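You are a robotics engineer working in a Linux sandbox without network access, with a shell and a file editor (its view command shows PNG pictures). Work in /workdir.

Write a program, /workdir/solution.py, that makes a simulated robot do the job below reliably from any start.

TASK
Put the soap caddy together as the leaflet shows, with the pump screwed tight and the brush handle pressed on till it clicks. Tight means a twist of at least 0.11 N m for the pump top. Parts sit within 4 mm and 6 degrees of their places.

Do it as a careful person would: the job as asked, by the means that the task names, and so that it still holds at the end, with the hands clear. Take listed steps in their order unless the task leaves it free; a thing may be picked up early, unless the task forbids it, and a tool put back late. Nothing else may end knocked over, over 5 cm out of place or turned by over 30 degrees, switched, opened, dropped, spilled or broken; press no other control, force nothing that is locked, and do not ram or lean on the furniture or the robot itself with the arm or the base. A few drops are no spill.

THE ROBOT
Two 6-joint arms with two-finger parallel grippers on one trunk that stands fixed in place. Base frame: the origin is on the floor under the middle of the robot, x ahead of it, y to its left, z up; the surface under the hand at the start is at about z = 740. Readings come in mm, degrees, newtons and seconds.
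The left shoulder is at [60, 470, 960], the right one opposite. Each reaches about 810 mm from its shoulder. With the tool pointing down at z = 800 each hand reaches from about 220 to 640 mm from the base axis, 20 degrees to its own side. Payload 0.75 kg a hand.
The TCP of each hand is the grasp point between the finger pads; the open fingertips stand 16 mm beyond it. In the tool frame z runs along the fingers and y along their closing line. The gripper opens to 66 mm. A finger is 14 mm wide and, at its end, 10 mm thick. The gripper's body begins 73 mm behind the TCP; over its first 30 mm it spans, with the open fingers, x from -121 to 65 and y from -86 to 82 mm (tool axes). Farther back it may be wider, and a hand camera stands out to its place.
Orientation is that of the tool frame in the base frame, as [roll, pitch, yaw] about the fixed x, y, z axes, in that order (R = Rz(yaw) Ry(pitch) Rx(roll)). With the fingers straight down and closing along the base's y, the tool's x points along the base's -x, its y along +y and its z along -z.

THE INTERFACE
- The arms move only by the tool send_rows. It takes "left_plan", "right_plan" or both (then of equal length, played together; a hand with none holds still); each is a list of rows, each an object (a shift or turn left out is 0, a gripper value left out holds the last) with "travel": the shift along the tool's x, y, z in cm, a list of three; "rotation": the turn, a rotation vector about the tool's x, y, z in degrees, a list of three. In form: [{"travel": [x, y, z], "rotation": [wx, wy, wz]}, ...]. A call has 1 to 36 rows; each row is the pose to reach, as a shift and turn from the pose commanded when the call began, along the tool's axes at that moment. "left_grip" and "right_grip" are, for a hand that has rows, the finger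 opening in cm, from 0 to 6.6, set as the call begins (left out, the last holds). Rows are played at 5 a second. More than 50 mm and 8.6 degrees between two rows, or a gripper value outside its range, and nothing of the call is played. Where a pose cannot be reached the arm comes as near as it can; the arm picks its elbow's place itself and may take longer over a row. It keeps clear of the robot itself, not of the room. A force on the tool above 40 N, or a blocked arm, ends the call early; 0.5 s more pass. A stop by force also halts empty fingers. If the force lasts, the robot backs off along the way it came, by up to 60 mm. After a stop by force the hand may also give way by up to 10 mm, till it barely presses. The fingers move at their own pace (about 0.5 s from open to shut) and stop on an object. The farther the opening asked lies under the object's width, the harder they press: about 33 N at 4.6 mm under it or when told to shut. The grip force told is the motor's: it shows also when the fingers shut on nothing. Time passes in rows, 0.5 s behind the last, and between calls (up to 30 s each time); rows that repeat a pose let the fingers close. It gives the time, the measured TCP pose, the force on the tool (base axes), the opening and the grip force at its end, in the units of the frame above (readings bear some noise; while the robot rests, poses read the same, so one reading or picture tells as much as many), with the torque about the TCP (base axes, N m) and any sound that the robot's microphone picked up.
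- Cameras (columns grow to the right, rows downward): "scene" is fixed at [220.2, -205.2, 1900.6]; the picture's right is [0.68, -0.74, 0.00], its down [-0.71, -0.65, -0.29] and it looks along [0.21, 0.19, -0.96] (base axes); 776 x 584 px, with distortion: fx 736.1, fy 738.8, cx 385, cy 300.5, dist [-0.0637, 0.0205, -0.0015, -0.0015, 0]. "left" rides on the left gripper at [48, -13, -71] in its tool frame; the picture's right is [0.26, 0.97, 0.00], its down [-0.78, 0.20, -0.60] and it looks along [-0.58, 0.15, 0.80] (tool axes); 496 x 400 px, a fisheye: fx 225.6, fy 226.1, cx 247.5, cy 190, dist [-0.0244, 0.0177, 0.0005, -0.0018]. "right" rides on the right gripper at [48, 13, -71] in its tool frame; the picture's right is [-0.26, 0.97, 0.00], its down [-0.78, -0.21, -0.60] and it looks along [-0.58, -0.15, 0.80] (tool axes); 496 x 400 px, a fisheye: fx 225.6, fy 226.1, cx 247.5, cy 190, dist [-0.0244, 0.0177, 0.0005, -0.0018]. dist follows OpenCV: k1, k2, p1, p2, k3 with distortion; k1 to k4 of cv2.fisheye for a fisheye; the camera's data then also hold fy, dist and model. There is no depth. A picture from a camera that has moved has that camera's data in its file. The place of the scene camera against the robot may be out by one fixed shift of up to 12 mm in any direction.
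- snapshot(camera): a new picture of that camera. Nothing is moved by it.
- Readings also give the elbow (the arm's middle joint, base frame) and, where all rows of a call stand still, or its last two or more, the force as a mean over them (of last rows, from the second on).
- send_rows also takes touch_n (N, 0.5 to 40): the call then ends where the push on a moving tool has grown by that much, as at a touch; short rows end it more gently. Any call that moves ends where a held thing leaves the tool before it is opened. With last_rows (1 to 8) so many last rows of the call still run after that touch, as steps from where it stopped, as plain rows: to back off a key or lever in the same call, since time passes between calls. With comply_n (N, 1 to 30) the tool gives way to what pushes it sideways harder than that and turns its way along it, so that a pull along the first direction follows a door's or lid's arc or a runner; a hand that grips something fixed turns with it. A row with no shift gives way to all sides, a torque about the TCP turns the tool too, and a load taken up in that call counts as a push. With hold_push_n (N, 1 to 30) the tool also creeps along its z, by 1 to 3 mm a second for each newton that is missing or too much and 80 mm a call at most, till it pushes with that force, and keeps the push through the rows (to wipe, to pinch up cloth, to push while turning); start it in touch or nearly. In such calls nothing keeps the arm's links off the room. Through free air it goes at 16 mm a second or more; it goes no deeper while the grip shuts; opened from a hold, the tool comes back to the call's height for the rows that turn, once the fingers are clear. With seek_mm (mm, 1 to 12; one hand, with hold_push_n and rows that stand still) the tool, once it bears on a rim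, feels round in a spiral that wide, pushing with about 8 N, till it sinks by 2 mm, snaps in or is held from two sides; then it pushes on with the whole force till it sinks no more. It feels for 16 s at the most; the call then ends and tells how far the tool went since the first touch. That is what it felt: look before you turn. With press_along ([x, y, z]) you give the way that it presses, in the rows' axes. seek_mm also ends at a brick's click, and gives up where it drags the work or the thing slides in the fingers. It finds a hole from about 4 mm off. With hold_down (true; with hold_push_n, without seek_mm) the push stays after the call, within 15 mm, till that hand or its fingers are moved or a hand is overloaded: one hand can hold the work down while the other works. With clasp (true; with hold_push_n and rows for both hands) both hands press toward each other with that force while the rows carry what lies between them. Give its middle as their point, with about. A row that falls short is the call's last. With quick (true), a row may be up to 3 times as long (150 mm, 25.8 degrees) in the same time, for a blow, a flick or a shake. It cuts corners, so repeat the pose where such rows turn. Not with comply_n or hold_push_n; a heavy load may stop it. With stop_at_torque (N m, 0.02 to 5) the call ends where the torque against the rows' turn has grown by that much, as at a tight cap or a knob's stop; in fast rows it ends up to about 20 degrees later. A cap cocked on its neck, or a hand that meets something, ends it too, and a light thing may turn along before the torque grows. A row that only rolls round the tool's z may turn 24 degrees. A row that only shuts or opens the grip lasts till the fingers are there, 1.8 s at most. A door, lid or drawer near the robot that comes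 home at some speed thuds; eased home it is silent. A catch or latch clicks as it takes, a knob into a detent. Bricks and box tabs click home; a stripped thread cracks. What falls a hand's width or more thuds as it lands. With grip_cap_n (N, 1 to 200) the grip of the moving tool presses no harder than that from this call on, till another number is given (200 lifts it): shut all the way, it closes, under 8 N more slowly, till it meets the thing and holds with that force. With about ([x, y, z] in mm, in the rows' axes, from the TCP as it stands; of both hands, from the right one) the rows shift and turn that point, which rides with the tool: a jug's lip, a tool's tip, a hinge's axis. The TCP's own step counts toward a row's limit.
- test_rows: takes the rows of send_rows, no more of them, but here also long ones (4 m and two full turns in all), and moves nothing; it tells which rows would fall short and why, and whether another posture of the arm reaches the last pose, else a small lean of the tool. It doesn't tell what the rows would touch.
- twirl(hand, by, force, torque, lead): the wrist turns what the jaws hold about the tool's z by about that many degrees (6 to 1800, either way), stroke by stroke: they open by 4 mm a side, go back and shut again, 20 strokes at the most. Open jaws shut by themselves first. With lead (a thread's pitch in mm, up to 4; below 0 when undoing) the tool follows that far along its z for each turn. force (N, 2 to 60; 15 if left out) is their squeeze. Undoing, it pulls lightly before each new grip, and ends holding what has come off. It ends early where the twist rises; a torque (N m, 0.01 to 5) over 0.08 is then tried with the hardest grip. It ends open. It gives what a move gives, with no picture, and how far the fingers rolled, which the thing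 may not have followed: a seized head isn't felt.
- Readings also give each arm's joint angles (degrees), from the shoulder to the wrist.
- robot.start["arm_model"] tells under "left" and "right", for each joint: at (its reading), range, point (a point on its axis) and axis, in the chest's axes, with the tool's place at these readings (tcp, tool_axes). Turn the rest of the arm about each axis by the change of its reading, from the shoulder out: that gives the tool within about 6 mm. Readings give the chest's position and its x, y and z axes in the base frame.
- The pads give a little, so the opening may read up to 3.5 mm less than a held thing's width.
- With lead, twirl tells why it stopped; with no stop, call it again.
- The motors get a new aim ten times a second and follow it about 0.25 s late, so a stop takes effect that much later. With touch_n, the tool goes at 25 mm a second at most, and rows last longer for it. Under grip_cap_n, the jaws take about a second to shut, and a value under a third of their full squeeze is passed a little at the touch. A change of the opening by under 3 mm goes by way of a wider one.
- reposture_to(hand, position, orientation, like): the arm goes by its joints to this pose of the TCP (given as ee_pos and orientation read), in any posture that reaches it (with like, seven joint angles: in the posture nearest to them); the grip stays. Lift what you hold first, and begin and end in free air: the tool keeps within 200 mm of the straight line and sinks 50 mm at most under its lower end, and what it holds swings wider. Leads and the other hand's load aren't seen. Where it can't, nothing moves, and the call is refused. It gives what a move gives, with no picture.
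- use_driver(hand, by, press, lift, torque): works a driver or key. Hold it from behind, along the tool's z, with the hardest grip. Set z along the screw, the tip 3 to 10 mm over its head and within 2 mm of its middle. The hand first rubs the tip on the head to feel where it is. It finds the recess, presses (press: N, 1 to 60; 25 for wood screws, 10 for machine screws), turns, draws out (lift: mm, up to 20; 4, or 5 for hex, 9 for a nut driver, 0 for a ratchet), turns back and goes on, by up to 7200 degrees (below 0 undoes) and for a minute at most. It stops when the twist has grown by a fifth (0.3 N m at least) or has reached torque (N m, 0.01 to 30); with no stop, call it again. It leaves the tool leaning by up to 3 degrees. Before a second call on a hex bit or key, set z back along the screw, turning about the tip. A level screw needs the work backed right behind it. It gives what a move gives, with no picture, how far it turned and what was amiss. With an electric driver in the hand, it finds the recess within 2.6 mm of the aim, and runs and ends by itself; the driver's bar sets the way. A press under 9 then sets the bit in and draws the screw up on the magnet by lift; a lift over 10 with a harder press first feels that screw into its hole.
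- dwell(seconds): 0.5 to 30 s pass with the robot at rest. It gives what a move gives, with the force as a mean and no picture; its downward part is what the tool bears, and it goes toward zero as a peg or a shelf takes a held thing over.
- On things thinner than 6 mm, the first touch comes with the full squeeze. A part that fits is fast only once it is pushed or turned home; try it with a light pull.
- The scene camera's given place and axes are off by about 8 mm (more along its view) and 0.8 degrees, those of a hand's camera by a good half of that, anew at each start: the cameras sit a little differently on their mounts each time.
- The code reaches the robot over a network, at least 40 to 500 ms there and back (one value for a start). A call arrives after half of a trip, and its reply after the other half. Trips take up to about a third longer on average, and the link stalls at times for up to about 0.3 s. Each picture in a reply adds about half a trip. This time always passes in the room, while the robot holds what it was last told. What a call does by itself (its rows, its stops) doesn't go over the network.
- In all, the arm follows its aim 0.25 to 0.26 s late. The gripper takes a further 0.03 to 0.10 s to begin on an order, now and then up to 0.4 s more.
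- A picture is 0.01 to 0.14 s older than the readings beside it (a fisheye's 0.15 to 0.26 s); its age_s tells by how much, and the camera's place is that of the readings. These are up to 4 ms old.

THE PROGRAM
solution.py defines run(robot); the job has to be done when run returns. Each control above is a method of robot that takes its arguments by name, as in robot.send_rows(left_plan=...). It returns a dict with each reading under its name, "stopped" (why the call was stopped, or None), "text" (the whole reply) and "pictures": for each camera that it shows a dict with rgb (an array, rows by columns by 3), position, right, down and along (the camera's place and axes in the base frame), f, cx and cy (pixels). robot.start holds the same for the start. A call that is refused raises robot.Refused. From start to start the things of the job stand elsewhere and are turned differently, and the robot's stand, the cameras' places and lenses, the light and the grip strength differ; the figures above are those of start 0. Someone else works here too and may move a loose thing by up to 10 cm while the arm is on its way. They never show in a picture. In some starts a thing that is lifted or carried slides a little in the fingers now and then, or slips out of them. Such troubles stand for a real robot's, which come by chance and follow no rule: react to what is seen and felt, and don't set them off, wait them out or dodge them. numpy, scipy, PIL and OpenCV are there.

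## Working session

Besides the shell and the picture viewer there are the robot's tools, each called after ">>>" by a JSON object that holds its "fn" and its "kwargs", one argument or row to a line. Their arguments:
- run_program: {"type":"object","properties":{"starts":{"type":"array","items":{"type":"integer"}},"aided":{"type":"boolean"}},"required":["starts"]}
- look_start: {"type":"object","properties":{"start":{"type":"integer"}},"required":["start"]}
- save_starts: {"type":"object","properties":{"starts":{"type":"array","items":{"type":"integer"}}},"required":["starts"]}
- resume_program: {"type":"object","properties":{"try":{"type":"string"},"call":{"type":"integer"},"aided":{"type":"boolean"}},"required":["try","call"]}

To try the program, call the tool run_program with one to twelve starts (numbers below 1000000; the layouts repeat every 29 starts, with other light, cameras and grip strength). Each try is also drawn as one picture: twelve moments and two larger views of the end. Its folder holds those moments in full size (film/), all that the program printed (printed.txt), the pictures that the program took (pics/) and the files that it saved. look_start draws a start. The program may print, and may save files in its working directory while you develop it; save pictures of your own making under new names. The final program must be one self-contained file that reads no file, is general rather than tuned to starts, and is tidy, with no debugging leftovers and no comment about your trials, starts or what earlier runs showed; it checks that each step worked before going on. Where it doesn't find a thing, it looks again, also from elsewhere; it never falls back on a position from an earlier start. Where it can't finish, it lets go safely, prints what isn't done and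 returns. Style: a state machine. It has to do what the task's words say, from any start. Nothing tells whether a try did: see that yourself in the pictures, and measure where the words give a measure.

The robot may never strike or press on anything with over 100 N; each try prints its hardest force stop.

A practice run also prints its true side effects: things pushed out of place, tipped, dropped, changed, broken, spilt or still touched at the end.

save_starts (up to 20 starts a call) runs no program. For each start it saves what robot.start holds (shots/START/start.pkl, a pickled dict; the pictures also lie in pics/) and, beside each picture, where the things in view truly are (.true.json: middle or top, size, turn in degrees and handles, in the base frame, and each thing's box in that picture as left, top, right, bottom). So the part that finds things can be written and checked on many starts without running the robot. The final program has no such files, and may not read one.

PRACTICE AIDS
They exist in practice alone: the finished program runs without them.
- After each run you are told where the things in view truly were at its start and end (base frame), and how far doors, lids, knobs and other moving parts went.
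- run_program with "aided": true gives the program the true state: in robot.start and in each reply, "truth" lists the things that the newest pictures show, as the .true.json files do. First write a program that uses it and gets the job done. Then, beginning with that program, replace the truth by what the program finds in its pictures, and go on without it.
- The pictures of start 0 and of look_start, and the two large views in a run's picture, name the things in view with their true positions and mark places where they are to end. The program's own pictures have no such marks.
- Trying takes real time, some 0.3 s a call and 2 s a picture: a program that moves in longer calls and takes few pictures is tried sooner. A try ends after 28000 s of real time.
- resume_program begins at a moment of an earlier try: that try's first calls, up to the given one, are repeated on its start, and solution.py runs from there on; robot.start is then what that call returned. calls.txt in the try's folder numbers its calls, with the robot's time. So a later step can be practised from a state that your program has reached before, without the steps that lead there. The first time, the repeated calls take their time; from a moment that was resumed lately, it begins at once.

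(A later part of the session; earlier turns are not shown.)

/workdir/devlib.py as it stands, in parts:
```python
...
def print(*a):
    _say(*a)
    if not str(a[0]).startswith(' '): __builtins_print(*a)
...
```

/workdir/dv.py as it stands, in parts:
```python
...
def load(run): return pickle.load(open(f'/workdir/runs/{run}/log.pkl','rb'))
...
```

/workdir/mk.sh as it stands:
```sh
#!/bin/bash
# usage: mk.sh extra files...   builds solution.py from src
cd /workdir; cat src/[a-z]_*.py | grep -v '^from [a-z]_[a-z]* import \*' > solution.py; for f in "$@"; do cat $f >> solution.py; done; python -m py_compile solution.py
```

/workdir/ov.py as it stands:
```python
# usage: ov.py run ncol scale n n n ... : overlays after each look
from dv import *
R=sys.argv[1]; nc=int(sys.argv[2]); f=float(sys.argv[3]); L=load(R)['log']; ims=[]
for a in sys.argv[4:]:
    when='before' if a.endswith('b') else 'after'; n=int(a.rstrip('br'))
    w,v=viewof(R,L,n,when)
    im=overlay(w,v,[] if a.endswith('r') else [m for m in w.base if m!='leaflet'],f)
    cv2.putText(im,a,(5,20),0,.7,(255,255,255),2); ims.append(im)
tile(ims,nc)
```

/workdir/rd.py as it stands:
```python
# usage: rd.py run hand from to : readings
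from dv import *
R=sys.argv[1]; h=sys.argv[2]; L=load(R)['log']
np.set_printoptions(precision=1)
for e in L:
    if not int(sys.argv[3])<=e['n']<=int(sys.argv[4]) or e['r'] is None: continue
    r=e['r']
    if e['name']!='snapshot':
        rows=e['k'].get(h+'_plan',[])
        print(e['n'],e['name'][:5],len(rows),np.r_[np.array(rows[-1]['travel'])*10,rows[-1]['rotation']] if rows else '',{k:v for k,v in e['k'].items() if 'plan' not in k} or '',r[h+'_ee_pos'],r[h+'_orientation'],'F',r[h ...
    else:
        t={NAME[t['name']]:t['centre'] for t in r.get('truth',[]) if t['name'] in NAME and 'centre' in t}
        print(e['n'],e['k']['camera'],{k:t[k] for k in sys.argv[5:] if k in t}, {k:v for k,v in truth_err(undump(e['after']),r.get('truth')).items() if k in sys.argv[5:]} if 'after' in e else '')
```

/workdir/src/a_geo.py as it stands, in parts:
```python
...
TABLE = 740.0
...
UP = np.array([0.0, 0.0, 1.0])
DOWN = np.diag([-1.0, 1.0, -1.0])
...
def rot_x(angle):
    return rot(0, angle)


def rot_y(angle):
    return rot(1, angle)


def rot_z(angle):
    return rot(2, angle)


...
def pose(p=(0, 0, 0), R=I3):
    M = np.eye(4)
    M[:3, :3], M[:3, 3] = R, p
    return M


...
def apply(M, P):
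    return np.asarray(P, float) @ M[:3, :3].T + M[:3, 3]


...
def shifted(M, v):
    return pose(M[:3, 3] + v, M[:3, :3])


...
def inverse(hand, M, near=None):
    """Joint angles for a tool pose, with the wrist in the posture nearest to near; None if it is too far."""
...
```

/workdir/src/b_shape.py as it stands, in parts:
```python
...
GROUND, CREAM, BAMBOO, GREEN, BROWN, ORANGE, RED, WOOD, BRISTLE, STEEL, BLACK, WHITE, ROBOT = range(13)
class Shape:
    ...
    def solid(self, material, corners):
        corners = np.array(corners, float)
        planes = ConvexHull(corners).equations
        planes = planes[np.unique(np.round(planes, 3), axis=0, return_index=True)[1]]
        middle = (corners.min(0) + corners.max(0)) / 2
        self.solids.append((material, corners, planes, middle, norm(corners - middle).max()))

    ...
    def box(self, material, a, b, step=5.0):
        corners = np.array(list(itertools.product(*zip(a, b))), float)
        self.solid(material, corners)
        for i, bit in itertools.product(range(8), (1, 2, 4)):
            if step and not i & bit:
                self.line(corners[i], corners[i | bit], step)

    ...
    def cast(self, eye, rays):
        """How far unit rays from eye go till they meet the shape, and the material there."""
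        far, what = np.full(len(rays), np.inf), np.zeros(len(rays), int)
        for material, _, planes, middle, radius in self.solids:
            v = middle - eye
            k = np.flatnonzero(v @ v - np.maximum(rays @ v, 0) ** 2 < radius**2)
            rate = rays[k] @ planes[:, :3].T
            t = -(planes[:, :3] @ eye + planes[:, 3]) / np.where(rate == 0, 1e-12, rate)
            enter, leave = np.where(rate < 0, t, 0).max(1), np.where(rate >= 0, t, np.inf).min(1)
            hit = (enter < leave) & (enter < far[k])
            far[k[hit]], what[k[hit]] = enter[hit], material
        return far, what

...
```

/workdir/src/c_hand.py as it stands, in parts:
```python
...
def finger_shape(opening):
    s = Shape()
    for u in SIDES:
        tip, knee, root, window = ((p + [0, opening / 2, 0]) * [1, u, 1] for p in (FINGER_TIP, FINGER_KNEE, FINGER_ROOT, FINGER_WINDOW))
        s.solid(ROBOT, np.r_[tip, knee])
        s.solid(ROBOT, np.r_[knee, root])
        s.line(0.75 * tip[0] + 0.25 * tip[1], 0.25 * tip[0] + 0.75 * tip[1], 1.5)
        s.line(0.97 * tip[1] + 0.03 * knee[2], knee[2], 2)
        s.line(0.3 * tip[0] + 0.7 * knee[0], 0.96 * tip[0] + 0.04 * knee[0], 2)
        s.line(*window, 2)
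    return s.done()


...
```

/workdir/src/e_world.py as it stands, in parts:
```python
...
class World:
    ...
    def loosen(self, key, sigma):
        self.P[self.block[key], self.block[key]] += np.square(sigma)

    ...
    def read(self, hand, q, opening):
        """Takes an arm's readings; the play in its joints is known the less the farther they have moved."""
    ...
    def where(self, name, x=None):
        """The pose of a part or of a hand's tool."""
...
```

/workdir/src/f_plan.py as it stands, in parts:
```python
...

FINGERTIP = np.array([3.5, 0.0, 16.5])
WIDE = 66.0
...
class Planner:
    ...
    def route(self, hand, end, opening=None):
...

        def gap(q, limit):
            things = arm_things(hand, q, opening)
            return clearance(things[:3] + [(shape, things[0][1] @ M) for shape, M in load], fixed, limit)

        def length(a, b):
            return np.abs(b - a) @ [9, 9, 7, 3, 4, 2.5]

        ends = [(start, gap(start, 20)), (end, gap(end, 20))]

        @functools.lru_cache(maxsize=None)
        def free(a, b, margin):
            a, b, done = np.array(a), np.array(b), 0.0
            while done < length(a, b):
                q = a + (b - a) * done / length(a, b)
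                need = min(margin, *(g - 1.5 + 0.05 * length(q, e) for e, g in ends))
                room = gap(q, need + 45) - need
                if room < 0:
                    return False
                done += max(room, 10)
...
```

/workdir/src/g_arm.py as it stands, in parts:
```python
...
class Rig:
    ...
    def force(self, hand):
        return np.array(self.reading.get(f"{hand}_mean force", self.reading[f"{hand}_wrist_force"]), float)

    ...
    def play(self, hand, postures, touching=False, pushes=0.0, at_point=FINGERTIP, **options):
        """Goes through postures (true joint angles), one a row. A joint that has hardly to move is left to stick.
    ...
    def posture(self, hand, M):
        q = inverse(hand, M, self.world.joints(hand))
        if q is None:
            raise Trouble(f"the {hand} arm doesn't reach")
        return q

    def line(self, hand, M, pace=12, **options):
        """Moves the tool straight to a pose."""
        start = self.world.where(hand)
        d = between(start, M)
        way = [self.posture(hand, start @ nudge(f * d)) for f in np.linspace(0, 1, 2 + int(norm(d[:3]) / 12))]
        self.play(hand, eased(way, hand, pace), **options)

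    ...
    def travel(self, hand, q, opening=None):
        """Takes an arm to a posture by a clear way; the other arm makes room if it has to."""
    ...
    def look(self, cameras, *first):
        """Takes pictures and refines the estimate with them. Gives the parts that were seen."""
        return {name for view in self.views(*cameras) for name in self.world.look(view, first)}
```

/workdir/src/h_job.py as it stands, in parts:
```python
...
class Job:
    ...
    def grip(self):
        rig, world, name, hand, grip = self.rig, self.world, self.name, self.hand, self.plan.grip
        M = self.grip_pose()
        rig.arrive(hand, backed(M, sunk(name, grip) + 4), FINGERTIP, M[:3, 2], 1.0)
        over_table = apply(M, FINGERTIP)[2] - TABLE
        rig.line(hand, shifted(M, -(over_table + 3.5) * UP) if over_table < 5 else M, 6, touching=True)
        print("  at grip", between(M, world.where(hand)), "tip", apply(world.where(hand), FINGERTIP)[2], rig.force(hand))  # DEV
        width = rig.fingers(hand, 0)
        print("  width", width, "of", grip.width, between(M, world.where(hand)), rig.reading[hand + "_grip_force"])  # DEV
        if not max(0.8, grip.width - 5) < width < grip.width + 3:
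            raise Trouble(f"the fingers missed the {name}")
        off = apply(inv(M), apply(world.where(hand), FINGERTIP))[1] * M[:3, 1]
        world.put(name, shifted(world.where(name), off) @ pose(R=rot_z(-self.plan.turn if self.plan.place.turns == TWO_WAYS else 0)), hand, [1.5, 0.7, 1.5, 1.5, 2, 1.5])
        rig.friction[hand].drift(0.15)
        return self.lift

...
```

```bash
cd /workdir && python - <<'E'
from dv import *
L=load('024_start8')['log']
for e in L:
    if e['r'] and 'heard' in e['r']: print(e['n'],e['r']['heard'])
E
python rd.py 024_start8 left 339 346 rail; python ov.py 024_start8 3 1.2 340 342 327 328 304 309
```

```text
330 snap
339 send_ 19 [164.1 222.  148.  -15.   25.8  42.7] {'left_grip': 6.6} [441.8, 335.1, 806.8] [174.6, -38.7, 77.4] F [1.1, -0.9, 0.9] q [-36.9  33.  103.4  42.6  63.6  41.2] 65.9  
340 left {'rail': [374.0, 393.0, 747.0]} {'rail': array([-2.7, -0.3,  0.5])}
341 send_ 4 [-4.1 -3.8 15.4 -0.3 -0.3  0.4] {'left_grip': 3.0} [440.5, 339.5, 792.1] [174.7, -38.1, 76.8] F [0.6, -0.7, 0.5] q [-36.3  34.2 104.7  43.5  60.8  40.1] 30.2  
342 left {'rail': [374.0, 393.0, 747.0]} {'rail': array([-3. , -0.2,  0.5])}
343 send_ 8 [ 0.5 -0.8  4.3 -0.1  0.   0. ]  [440.4, 342.3, 789.7] [174.8, -38.0, 76.4] F [1.0, -0.6, 1.1] q [-36.   34.2 105.3  44.   60.   40.1] 30.2  
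344 send_ 8 [-8.1 -3.8 39.2  0.1 -0.4  0.4]  [443.8, 354.2, 763.5] [175.2, -38.4, 74.8] F [-9.4, -4.0, 26.6] q [-34.5  37.5 106.3  47.4  56.2  38. ] 31.3  
345 send_ 1 [0. 0. 0. 0. 0. 0.] {'left_grip': 0.0} [439.5, 354.5, 763.3] [176.7, -39.0, 73.3] F [1.3, -0.3, 0.9] q [-35.   37.6 106.6  47.2  56.9  38.8] 21.6 stopped in row 1 (left hand): the force on the tool passed its limit at 49 N (the readings are from after the stop); the commanded pose is now the measured one 
```

View /workdir/v/a.png

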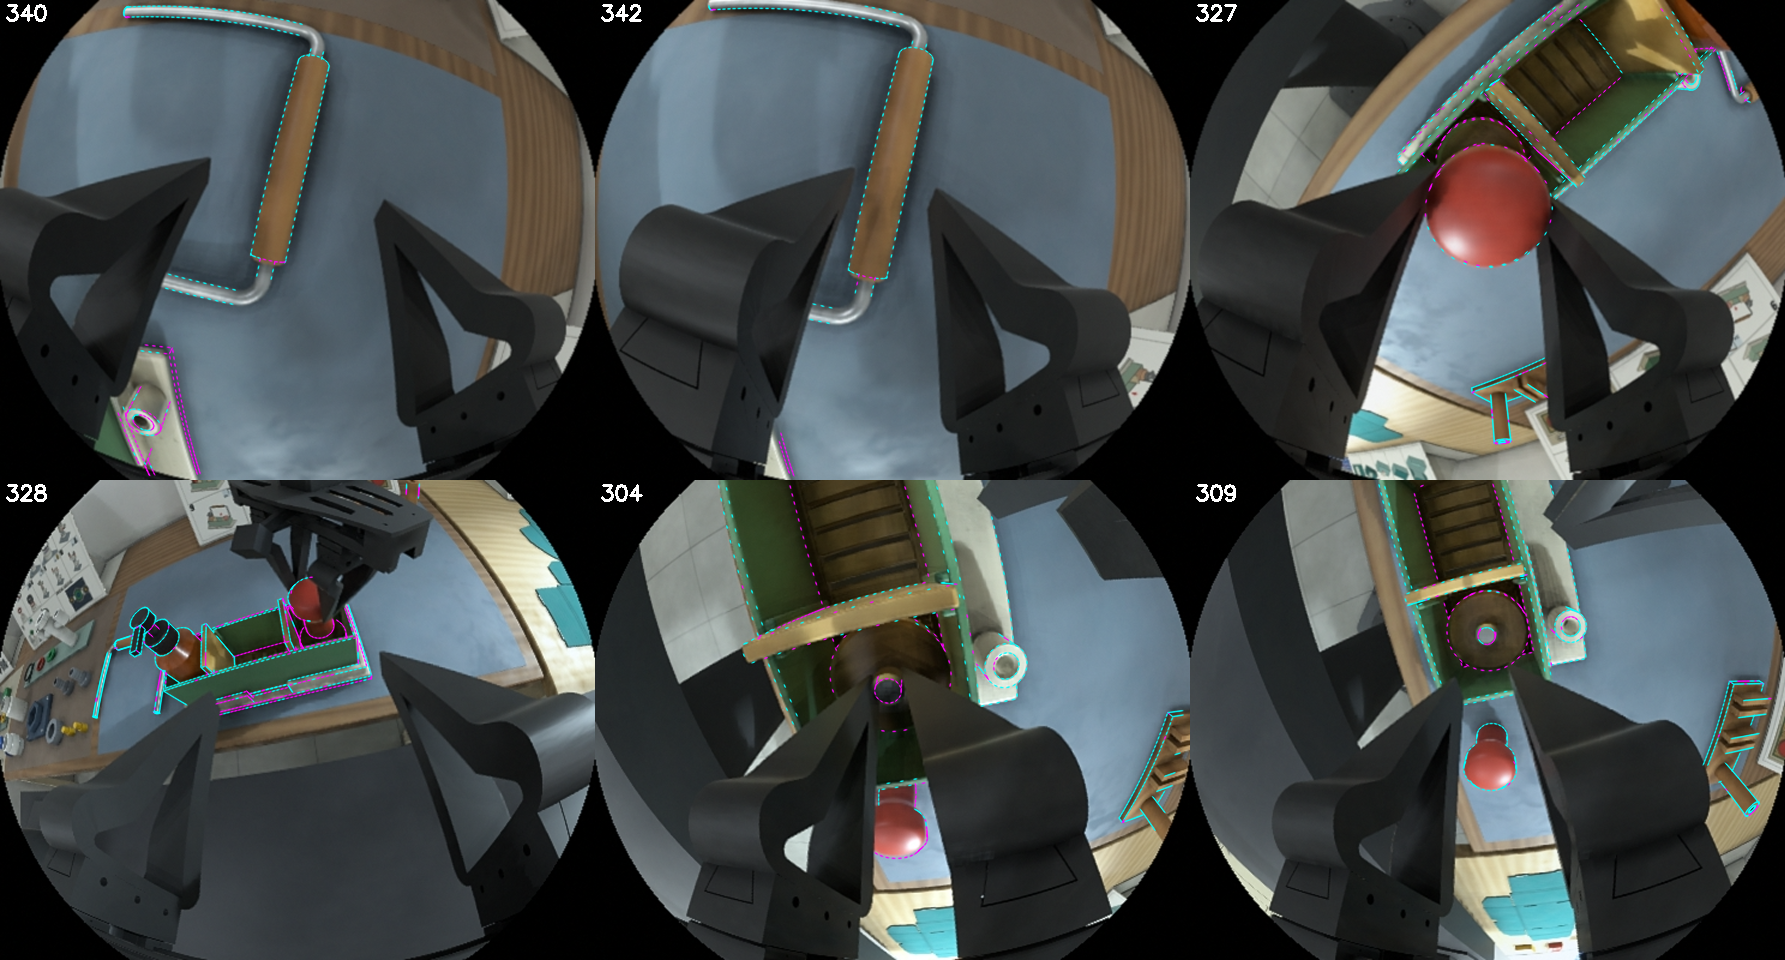

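```bash
cd /workdir && cat > e3.py <<'E'
def exp4(job):
    rig,w=job.rig,job.world; h='left'
    for lean,skew,op in ((0,0,30),(-25,0,30),(-45,0,30),(25,0,30),(45,0,30),(0,25,0),(0,-25,0),(0,45,0),(0,0,0),(0,0,60)):
        R=rot_z(90)@DOWN@rot_y(lean)@rot_x(skew)
        M=pose(np.array([380,385,740])-R@[0,0,16],R)
        rig.travel(h,inverse(h,shifted(M,25*UP)),op)
        w.loosen('rail',[3,3,0,0,0,2])
        rig.look([h],'rail')
        rig.line(h,shifted(M,12*UP))
        out=[]
        for z in np.arange(10,-8,-1.5):
            rig.play(h,np.array([rig.posture(h,shifted(M,z*UP))]),True)
            out.append((apply(w.where(h),[0,0,16])[2]-740,rig.force(h)[2]))
            if out[-1][1]>10: break
        print(' touch',lean,skew,op,np.array(out[-5:]).T.round(1).tolist())
        rig.line(h,shifted(M,25*UP))
E
./mk.sh devlib.py e3.py; echo '{"resume":"/workdir/runs/024_start8/ck/338_choose.pkl","state":"exp4"}' > dev.json
```

```text
(no output)
```

>>> {"fn": "resume_program", "kwargs": {
  "try": "024_start8",
  "call": 338,
  "aided": true
}}

```text
start 8: the program ran to its end; ended at 939 s after 48 calls; force stops 1, the hardest at 40 N; side effects: tp nozzle1 is still touched; picture: runs/025_start8/film.png
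truly, at the start (base frame, mm): drip dish middle [321.0, 153.0, 758.0], turned -88.0 degrees; bamboo grid middle [500.0, 186.0, 744.0], turned -19.0 degrees; caddy frame middle [553.0, 380.0, 770.0], turned 68.0 degrees; bamboo partition middle [572.0, -37.0, 785.0], turned -98.0 degrees; bamboo partition middle [566.0, -82.0, 785.0], turned -98.0 degrees; soap bottle middle [460.0, 72.0, 795.0], turned -165.0 degrees; brush head middle [385.0, -110.0, 761.0], turned -102.0 degrees; cloth rail middle [374.0, 393.0, 747.0], turned -99.0 degrees; pump top middle [410.0, 10.0, 756.0], turned -38.0 degrees; brush handle middle [289.0, -18.0, 767.0], turned -117.0 degrees; parts stand middle [565.0, -87.0, 781.0], turned -98.0 degrees; teal mailer left inner wall middle [313.0, -306.0, 741.0], turned to 0.0 degrees (shut 90.0, open 0.0); hose nozzle middle [405.0, 540.0, 762.0], turned -90.0 degrees; teal mailer left wall top middle [313.0, -340.0, 741.0], turned to 0.0 degrees (shut 90.0, open 0.0); check valve middle [300.0, 517.0, 754.0], turned -90.0 degrees; teal mailer left outer wall middle [313.0, -375.0, 741.0], turned to -0.0 degrees (shut 90.0, open 0.0)
truly, at the end (base frame, mm): drip dish middle [321.0, 153.0, 758.0], turned -88.0 degrees; bamboo grid middle [307.0, 153.0, 754.0], turned -89.0 degrees; caddy frame middle [306.0, 152.0, 788.0], turned -89.0 degrees; bamboo partition middle [307.0, 111.0, 795.0], turned -89.0 degrees; bamboo partition middle [305.0, 193.0, 795.0], turned -89.0 degrees; soap bottle middle [305.0, 224.0, 813.0], turned -11.0 degrees; brush head middle [310.0, 82.0, 779.0], turned 127.0 degrees; cloth rail middle [374.0, 393.0, 747.0], turned -99.0 degrees; pump top middle [295.0, 225.0, 847.0], turned -94.0 degrees; brush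 handle middle [310.0, 82.0, 818.0], turned -144.0 degrees; hose nozzle middle [407.0, 541.0, 762.0], turned -86.0 degrees; check valve middle [300.0, 517.0, 754.0], turned -90.0 degrees; check valve middle [300.0, 565.0, 754.0], turned -90.0 degrees; hose nozzle middle [405.0, 610.0, 762.0], turned -90.0 degrees; compression nut middle [310.0, 635.0, 751.0], turned -90.0 degrees; inlet pipe middle [535.0, 635.0, 805.0], turned -90.0 degrees
truly, parts that move: teal mailer left inner wall turns from 90 (shut) to 0 (open) degrees: 0 at the start, 0 to 0 on the way, 0 at the end; teal mailer left wall top turns from 90 (shut) to 0 (open) degrees: 0 at the start, 0 to 0 on the way, 0 at the end; teal mailer left outer wall turns from 90 (shut) to 0 (open) degrees: -0 at the start, -0 to -0 on the way, -0 at the end; teal mailer front wall turns from 90 (shut) to 0 (open) degrees: 0 at the start, 0 to 0 on the way, 0 at the end; teal mailer back wall turns from 90 (shut) to 0 (open) degrees: -0 at the start, -0 to -0 on the way, -0 at the end; teal mailer left front ear turns from 90 (shut) to 0 (open) degrees: -0 at the start, -0 to -0 on the way, -0 at the end; teal mailer left back ear turns from 90 (shut) to 0 (open) degrees: 0 at the start, 0 to 0 on the way, 0 at the end; teal mailer left lid wing turns from 90 (shut) to 0 (open) degrees: 0 at the start, 0 to 0 on the way, 0 at the end
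n.py", line 1409, in send
    raise Trouble(f"the {hand} arm stopped: {self.reading['stopped']}")
<run_path>.Trouble: the left arm stopped: stopped in row 8 (left hand): the force on the tool passed its limit at 40 N (the readings are from after the stop); the commanded pose is now the measured one

calls 386 real 52
```

```bash
cd /workdir && grep -v arrive\  runs/025_start8/trace.txt | cut -c1-170
```

```text
   look 340 left 0.3s rail 0.93/4
 touch 0 0 30 [[3.1, 1.8, 0.4, 0.3, 0.2], [-0.4, 1.9, 3.5, 7.3, 15.5]]
   look 354 left 0.2s rail 0.97/1
 touch -25 0 30 [[6.9, 4.8, 3.5, 3.4, 3.2], [1.0, 1.0, 1.9, 5.7, 12.3]]
   look 365 left 0.4s rail 0.80/1
 touch -45 0 30 [[8.4, 7.2, 6.2, 6.1, 6.0], [1.4, 1.3, 2.5, 8.5, 10.5]]
   look 375 left 0.4s rail 0.93/2 dish 0.88/5
 touch 25 0 30 [[6.0, 5.2, 3.5, 3.5, 3.3], [1.4, 0.5, 2.6, 6.3, 16.5]]
Traceback (most recent call last):
  File "solution.py", line 1844, in run
    try: job.run(globals()[state](job) if state.startswith('exp') else getattr(job,state))
                 ~~~~~~~~~~~~~~~~^^^^^
  File "solution.py", line 1853, in exp4
    rig.travel(h,inverse(h,shifted(M,25*UP)),op)
    ~~~~~~~~~~^^^^^^^^^^^^^^^^^^^^^^^^^^^^^^^^^^
  File "solution.py", line 1482, in travel
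    self.play(hand, eased([self.world.joints(hand), *way], hand, 30), **({} if opening is None else {f"{hand}_grip": opening / 10}))
    ~~~~~~~~~^^^^^^^^^^^^^^^^^^^^^^^^^^^^^^^^^^^^^^^^^^^^^^^^^^^^^^^^^^^^^^^^^^^^^^^^^^^^^^^^^^^^^^^^^^^^^^^^^^^^^^^^^^^^^^^^^^^^^^^
  File "solution.py", line 1428, in play
    self.send(hand, commands, **options)
    ~~~~~~~~~^^^^^^^^^^^^^^^^^^^^^^^^^^^
  File "solution.py", line 1409, in send
    raise Trouble(f"the {hand} arm stopped: {self.reading['stopped']}")
<run_path>.Trouble: the left arm stopped: stopped in row 8 (left hand): the force on the tool passed its limit at 40 N (the readings are from after the stop); the command
```

```bash
cd /workdir && sed -i 's/((0,0,30),(-25,0,30),(-45,0,30),(25,0,30),(45,0,30),(0,25,0),(0,-25,0),(0,45,0),(0,0,0),(0,0,60))/((0,0,0),(0,20,0),(0,-20,0),(0,-40,0),(0,0,60),(-60,0,30))/; s/np.arange(10,-8,-1.5)/np.arange(14,-8,-1.5)/; s/shifted(M,12\*UP)/shifted(M,16*UP)/' e3.py; ./mk.sh devlib.py e3.py
```

```text
(no output)
```

>>> {"fn": "resume_program", "kwargs": {
  "try": "024_start8",
  "call": 338
}}

```text
start 8: the program ran to its end; ended at 971 s after 79 calls; force stops 0; side effects: td frame is still touched; td pump is still touched; picture: runs/026_start8/film.png
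truly, at the start (base frame, mm): drip dish middle [321.0, 153.0, 758.0], turned -88.0 degrees; bamboo grid middle [500.0, 186.0, 744.0], turned -19.0 degrees; caddy frame middle [553.0, 380.0, 770.0], turned 68.0 degrees; bamboo partition middle [572.0, -37.0, 785.0], turned -98.0 degrees; bamboo partition middle [566.0, -82.0, 785.0], turned -98.0 degrees; soap bottle middle [460.0, 72.0, 795.0], turned -165.0 degrees; brush head middle [385.0, -110.0, 761.0], turned -102.0 degrees; cloth rail middle [374.0, 393.0, 747.0], turned -99.0 degrees; pump top middle [410.0, 10.0, 756.0], turned -38.0 degrees; brush handle middle [289.0, -18.0, 767.0], turned -117.0 degrees; parts stand middle [565.0, -87.0, 781.0], turned -98.0 degrees; teal mailer left inner wall middle [313.0, -306.0, 741.0], turned to 0.0 degrees (shut 90.0, open 0.0); hose nozzle middle [405.0, 540.0, 762.0], turned -90.0 degrees; teal mailer left wall top middle [313.0, -340.0, 741.0], turned to 0.0 degrees (shut 90.0, open 0.0); check valve middle [300.0, 517.0, 754.0], turned -90.0 degrees; teal mailer left outer wall middle [313.0, -375.0, 741.0], turned to -0.0 degrees (shut 90.0, open 0.0)
truly, at the end (base frame, mm): drip dish middle [321.0, 153.0, 758.0], turned -88.0 degrees; bamboo grid middle [307.0, 153.0, 754.0], turned -89.0 degrees; caddy frame middle [306.0, 152.0, 788.0], turned -89.0 degrees; bamboo partition middle [308.0, 111.0, 795.0], turned -89.0 degrees; bamboo partition middle [306.0, 193.0, 795.0], turned -89.0 degrees; soap bottle middle [306.0, 222.0, 812.0], turned -11.0 degrees; brush head middle [310.0, 81.0, 779.0], turned 127.0 degrees; cloth rail middle [374.0, 393.0, 747.0], turned -99.0 degrees; pump top middle [296.0, 223.0, 847.0], turned -94.0 degrees; brush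 handle middle [310.0, 81.0, 817.0], turned -144.0 degrees; check valve middle [300.0, 517.0, 754.0], turned -90.0 degrees; hose nozzle middle [405.0, 540.0, 762.0], turned -90.0 degrees; check valve middle [300.0, 565.0, 754.0], turned -90.0 degrees; hose nozzle middle [405.0, 610.0, 762.0], turned -90.0 degrees; compression nut middle [310.0, 635.0, 751.0], turned -90.0 degrees; inlet pipe middle [535.0, 635.0, 805.0], turned -90.0 degrees
truly, parts that move: teal mailer left inner wall turns from 90 (shut) to 0 (open) degrees: 0 at the start, 0 to 0 on the way, 0 at the end; teal mailer left wall top turns from 90 (shut) to 0 (open) degrees: 0 at the start, 0 to 0 on the way, 0 at the end; teal mailer left outer wall turns from 90 (shut) to 0 (open) degrees: -0 at the start, -0 to -0 on the way, -0 at the end
calls 417 real 79
```

```bash
cd /workdir && grep touch runs/026_start8/trace.txt | cut -c1-170
```

```text
 touch 0 0 0 [[4.3, 2.2, 0.7, 0.7, 0.6], [2.3, 1.6, 5.4, 9.6, 14.8]]
 touch 0 20 0 [[5.6, 4.1, 3.5, 3.2, 3.8], [0.9, 0.9, 4.6, 7.9, 13.1]]
 touch 0 -20 0 [[5.6, 4.1, 3.6, 3.3, 3.2], [0.9, 2.0, 2.5, 9.4, 16.5]]
 touch 0 -40 0 [[8.3, 7.5, 6.3, 6.2, 6.1], [0.7, 1.4, 5.4, 8.2, 12.6]]
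 touch 0 0 60 [[5.4, 4.0, 2.4, 1.1, 0.8], [2.6, 1.0, 2.4, 1.3, 10.2]]
 touch -60 0 30 [[28.0], [15.0]]
```

```bash
cd /workdir
python - <<'E'
p='src/c_hand.py'; s=open(p).read()
s=s.replace("        s.solid(ROBOT, np.r_[knee, root])\n","        s.solid(ROBOT, np.r_[knee, root])\n        s.box(GROUND, (-7.3, u * opening / 2, -12), (7.3, u * (opening / 2 + 9.5), 16.5), 0)\n")
open(p,'w').write(s)
p='src/b_shape.py'; s=open(p).read()
s=s.replace('''meet the shape, and the material there."""''','''meet the shape, and the material there. Solids of GROUND don't show."""''')
s=s.replace("        for material, _, planes, middle, radius in self.solids:\n","        for material, _, planes, middle, radius in (s for s in self.solids if s[0] != GROUND):\n")
open(p,'w').write(s)
p='src/f_plan.py'; s=open(p).read()
s=s.replace("FINGERTIP = np.array([3.5, 0.0, 16.5])","FINGERTIP = np.array([0.0, 0.0, 16.5])")
s=s.replace("        ends = [(start, gap(start, 20)), (end, gap(end, 20))]\n","        ends = [(start, gap(start, 20)), (end, gap(end, 20))]\n        if ends[1][1] < 0:\n            return None\n")
open(p,'w').write(s)
p='src/h_job.py'; s=open(p).read()
s=s.replace('''        over_table = apply(M, FINGERTIP)[2] - TABLE
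        rig.line(hand, shifted(M, -(over_table + 3.5) * UP) if over_table < 5 else M, 6, touching=True)''','''        over_table = apply(M, finger_shape(grip.opening).corners)[:, 2].min() - TABLE
        rig.line(hand, shifted(M, -(over_table + 1.5) * UP) if over_table < 3 else M, 6, touching=True)''')
open(p,'w').write(s)
E
./mk.sh devlib.py; echo '{"resume":"/workdir/runs/024_start8/ck/338_choose.pkl"}' > dev.json
```

```text
(no output)
```

>>> {"fn": "resume_program", "kwargs": {
  "try": "024_start8",
  "call": 338,
  "aided": true
}}

```text
start 8: the program ran to its end; ended at 970 s after 31 calls; force stops 0; side effects: none; picture: runs/027_start8/film.png
truly, at the start (base frame, mm): drip dish middle [321.0, 153.0, 758.0], turned -88.0 degrees; bamboo grid middle [500.0, 186.0, 744.0], turned -19.0 degrees; caddy frame middle [553.0, 380.0, 770.0], turned 68.0 degrees; bamboo partition middle [572.0, -37.0, 785.0], turned -98.0 degrees; bamboo partition middle [566.0, -82.0, 785.0], turned -98.0 degrees; soap bottle middle [460.0, 72.0, 795.0], turned -165.0 degrees; brush head middle [385.0, -110.0, 761.0], turned -102.0 degrees; cloth rail middle [374.0, 393.0, 747.0], turned -99.0 degrees; pump top middle [410.0, 10.0, 756.0], turned -38.0 degrees; brush handle middle [289.0, -18.0, 767.0], turned -117.0 degrees; parts stand middle [565.0, -87.0, 781.0], turned -98.0 degrees; teal mailer left inner wall middle [313.0, -306.0, 741.0], turned to 0.0 degrees (shut 90.0, open 0.0); hose nozzle middle [405.0, 540.0, 762.0], turned -90.0 degrees; teal mailer left wall top middle [313.0, -340.0, 741.0], turned to 0.0 degrees (shut 90.0, open 0.0); check valve middle [300.0, 517.0, 754.0], turned -90.0 degrees; teal mailer left outer wall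 middle [313.0, -375.0, 741.0], turned to -0.0 degrees (shut 90.0, open 0.0)
truly, at the end (base frame, mm): drip dish middle [321.0, 153.0, 758.0], turned -88.0 degrees; bamboo grid middle [307.0, 153.0, 754.0], turned -89.0 degrees; caddy frame middle [306.0, 152.0, 788.0], turned -89.0 degrees; bamboo partition middle [307.0, 111.0, 795.0], turned -89.0 degrees; bamboo partition middle [305.0, 193.0, 795.0], turned -89.0 degrees; soap bottle middle [305.0, 224.0, 813.0], turned -11.0 degrees; brush head middle [310.0, 82.0, 779.0], turned 127.0 degrees; cloth rail middle [358.0, 155.0, 822.0], turned 92.0 degrees; pump top middle [295.0, 225.0, 847.0], turned -94.0 degrees; brush handle middle [310.0, 82.0, 818.0], turned -144.0 degrees; check valve middle [300.0, 517.0, 754.0], turned -90.0 degrees; teal mailer middle [313.0, -500.0, 741.0], turned -90.0 degrees; check valve middle [300.0, 565.0, 754.0], turned -90.0 degrees; hose nozzle middle [405.0, 540.0, 762.0], turned -90.0 degrees; teal mailer front wall middle [223.0, -500.0, 741.0], turned to 0.0 degrees (shut 90.0, open 0.0); teal mailer left outer wall middle [313.0, -375.0, 741.0], turned to -0.0 degrees (shut 90.0, open 0.0)
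truly, parts that move: teal mailer left inner wall turns from 90 (shut) to 0 (open) degrees: 0 at the start, 0 to 0 on the way, 0 at the end; teal mailer left wall top turns from 90 (shut) to 0 (open) degrees: 0 at the start, 0 to 0 on the way, 0 at the end; teal mailer left outer wall turns from 90 (shut) to 0 (open) degrees: -0 at the start, -0 to -0 on the way, -0 at the end; teal mailer left lid wing turns from 90 (shut) to 0 (open) degrees: 0 at the start, 0 to 0 on the way, 0 at the end; teal mailer lid turns from 90 (shut) to 0 (open) degrees: -0 at the start, -0 to -0 on the way, -0 at the end; teal mailer left back ear turns from 90 (shut) to 0 (open) degrees: 0 at the start, 0 to 0 on the way, 0 at the end; teal mailer back wall turns from 90 (shut) to 0 (open) degrees: -0 at the start, -0 to -0 on the way, -0 at the end; teal mailer tuck flap turns from 90 (shut) to 0 (open) degrees: -0 at the start, -0 to -0 on the way, -0 at the end
calls 369 real 106
```

```bash
cd /workdir && cat runs/027_start8/trace.txt | cut -c1-170
```

```text
338 choose handle t=875 real=0
338 approach rail t=875 real=2 left cost 5.8 z [-0.6  0.8 -0. ] at [  5.4  -7.8 135.2] to dish
   look 340 left 0.4s rail 0.96/3 dish 0.55/4
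   look 342 left 0.2s rail 0.95/0
342 grip rail t=885 real=11
    arrive [-0.4 -0.7  0.1] [-1.3 -1.   1.5  0.8 -1.4  0.5]
  at grip [-1.  -0.5 -1.6 -0.1  0.3  0.4] tip 744.9542321586092 [-1.1 -1.6  8. ]
  width 16.7 of 18 [-1.2 -2.8 -1.3  0.3  0.3  0.8] 32.7
345 lift rail t=891 real=15
   look 347 left 0.3s rail 0.81/6
347 carry rail t=893 real=18
349 watch rail t=908 real=30
351 insert rail t=928 real=49
   look 352 left 1.1s rail 0.55/6 dish 0.30/1 frame 0.69/2 handle 0.66/8
   look 353 right 1.2s dish 0.71/2 rail 0.95/8 frame 0.77/1 pump 0.89/1
  arrived [ 2.6 -1.  40.3 -0.2 -1.2 -4.4]
    arrive [ 0.2 -0.6  0.4] [-0.6  0.3 -1.6 -0.7  0.6 -1.6]
   look 355 left 1.1s rail 0.54/4 dish 0.27/1 frame 0.69/1 handle 0.72/3
   look 356 right 1.2s dish 0.70/0 rail 0.92/2 frame 0.77/1 pump 0.91/0
  hover [ 0.8  0.  31.2 -0.1 -0.1 -0.1] [0.6 0.5 0.3 0.3 0.3 0.2]
    arrive [ 0.5 -0.2 -0.6] [-0.4  0.9 -1.8  0.8 -0.7 -0.5]
  settled [ 0.2  0.5 28.4  0.1  0.1 -0. ]
  entered [-0.2  0.1 19.3 -0.1 -0.  -0. ]
  down [-0.7  0.7  0.4 -0.   0.2  0.1] [-4.5  2.1  2.2] {"left joints allow a turn about the tool's z of"}
  pressed [-0.4  0.3 -0.1 -0.7 -0.1  0.5] [-0.2  1.8 15.3] []
   look 361 left 0.9s rail 0.52/4 dish 0.24/2 frame 0.75/1 grid 0.42/0
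   look 362 right 0.8s dish 0.70/0 rail 0.91/1 frame 0.77/0
  seen [ 0.5  1.  -0.5 -0.4 -0.3  0.2]
362 release rail t=945 real=79
365 check rail t=952 real=89
   look 366 left 1.0s dish 0.29/1 rail 0.63/1 frame 0.76/0
   look 367 right 0.9s dish 0.72/0 rail 0.96/3 frame 0.78/0
  placed rail [ 0.6  0.9 -0.6  0.   0.1  0.3]
367 choose rail t=952 real=93
367 finish rail t=952 real=93
```

View /workdir/runs/027_start8/film.png

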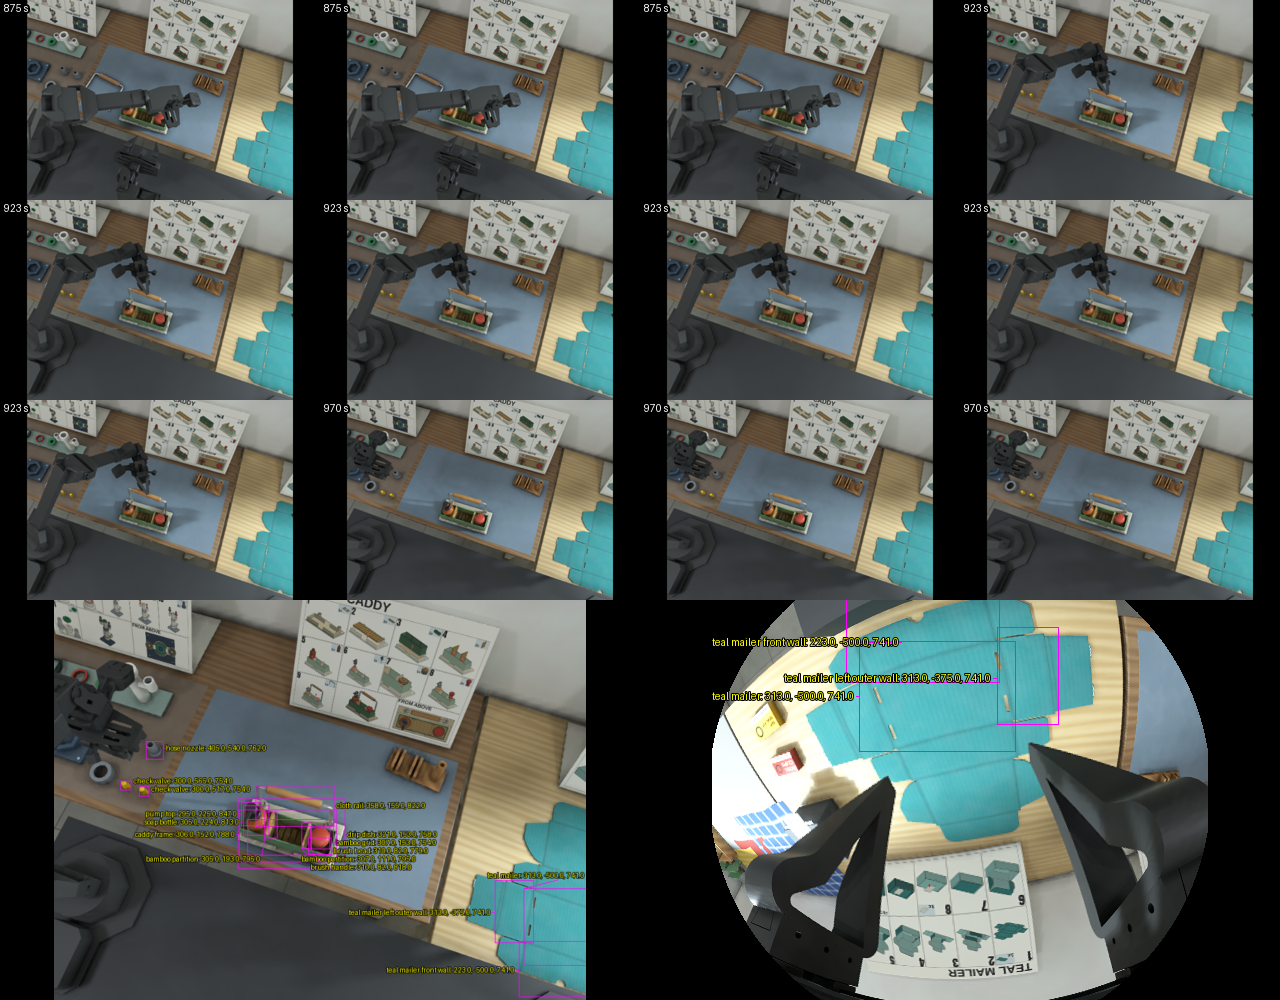

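```bash
cd /workdir && python ov.py 027_start8 3 1.2 347 355 356 361 366 367
```

```text
(no output)
```

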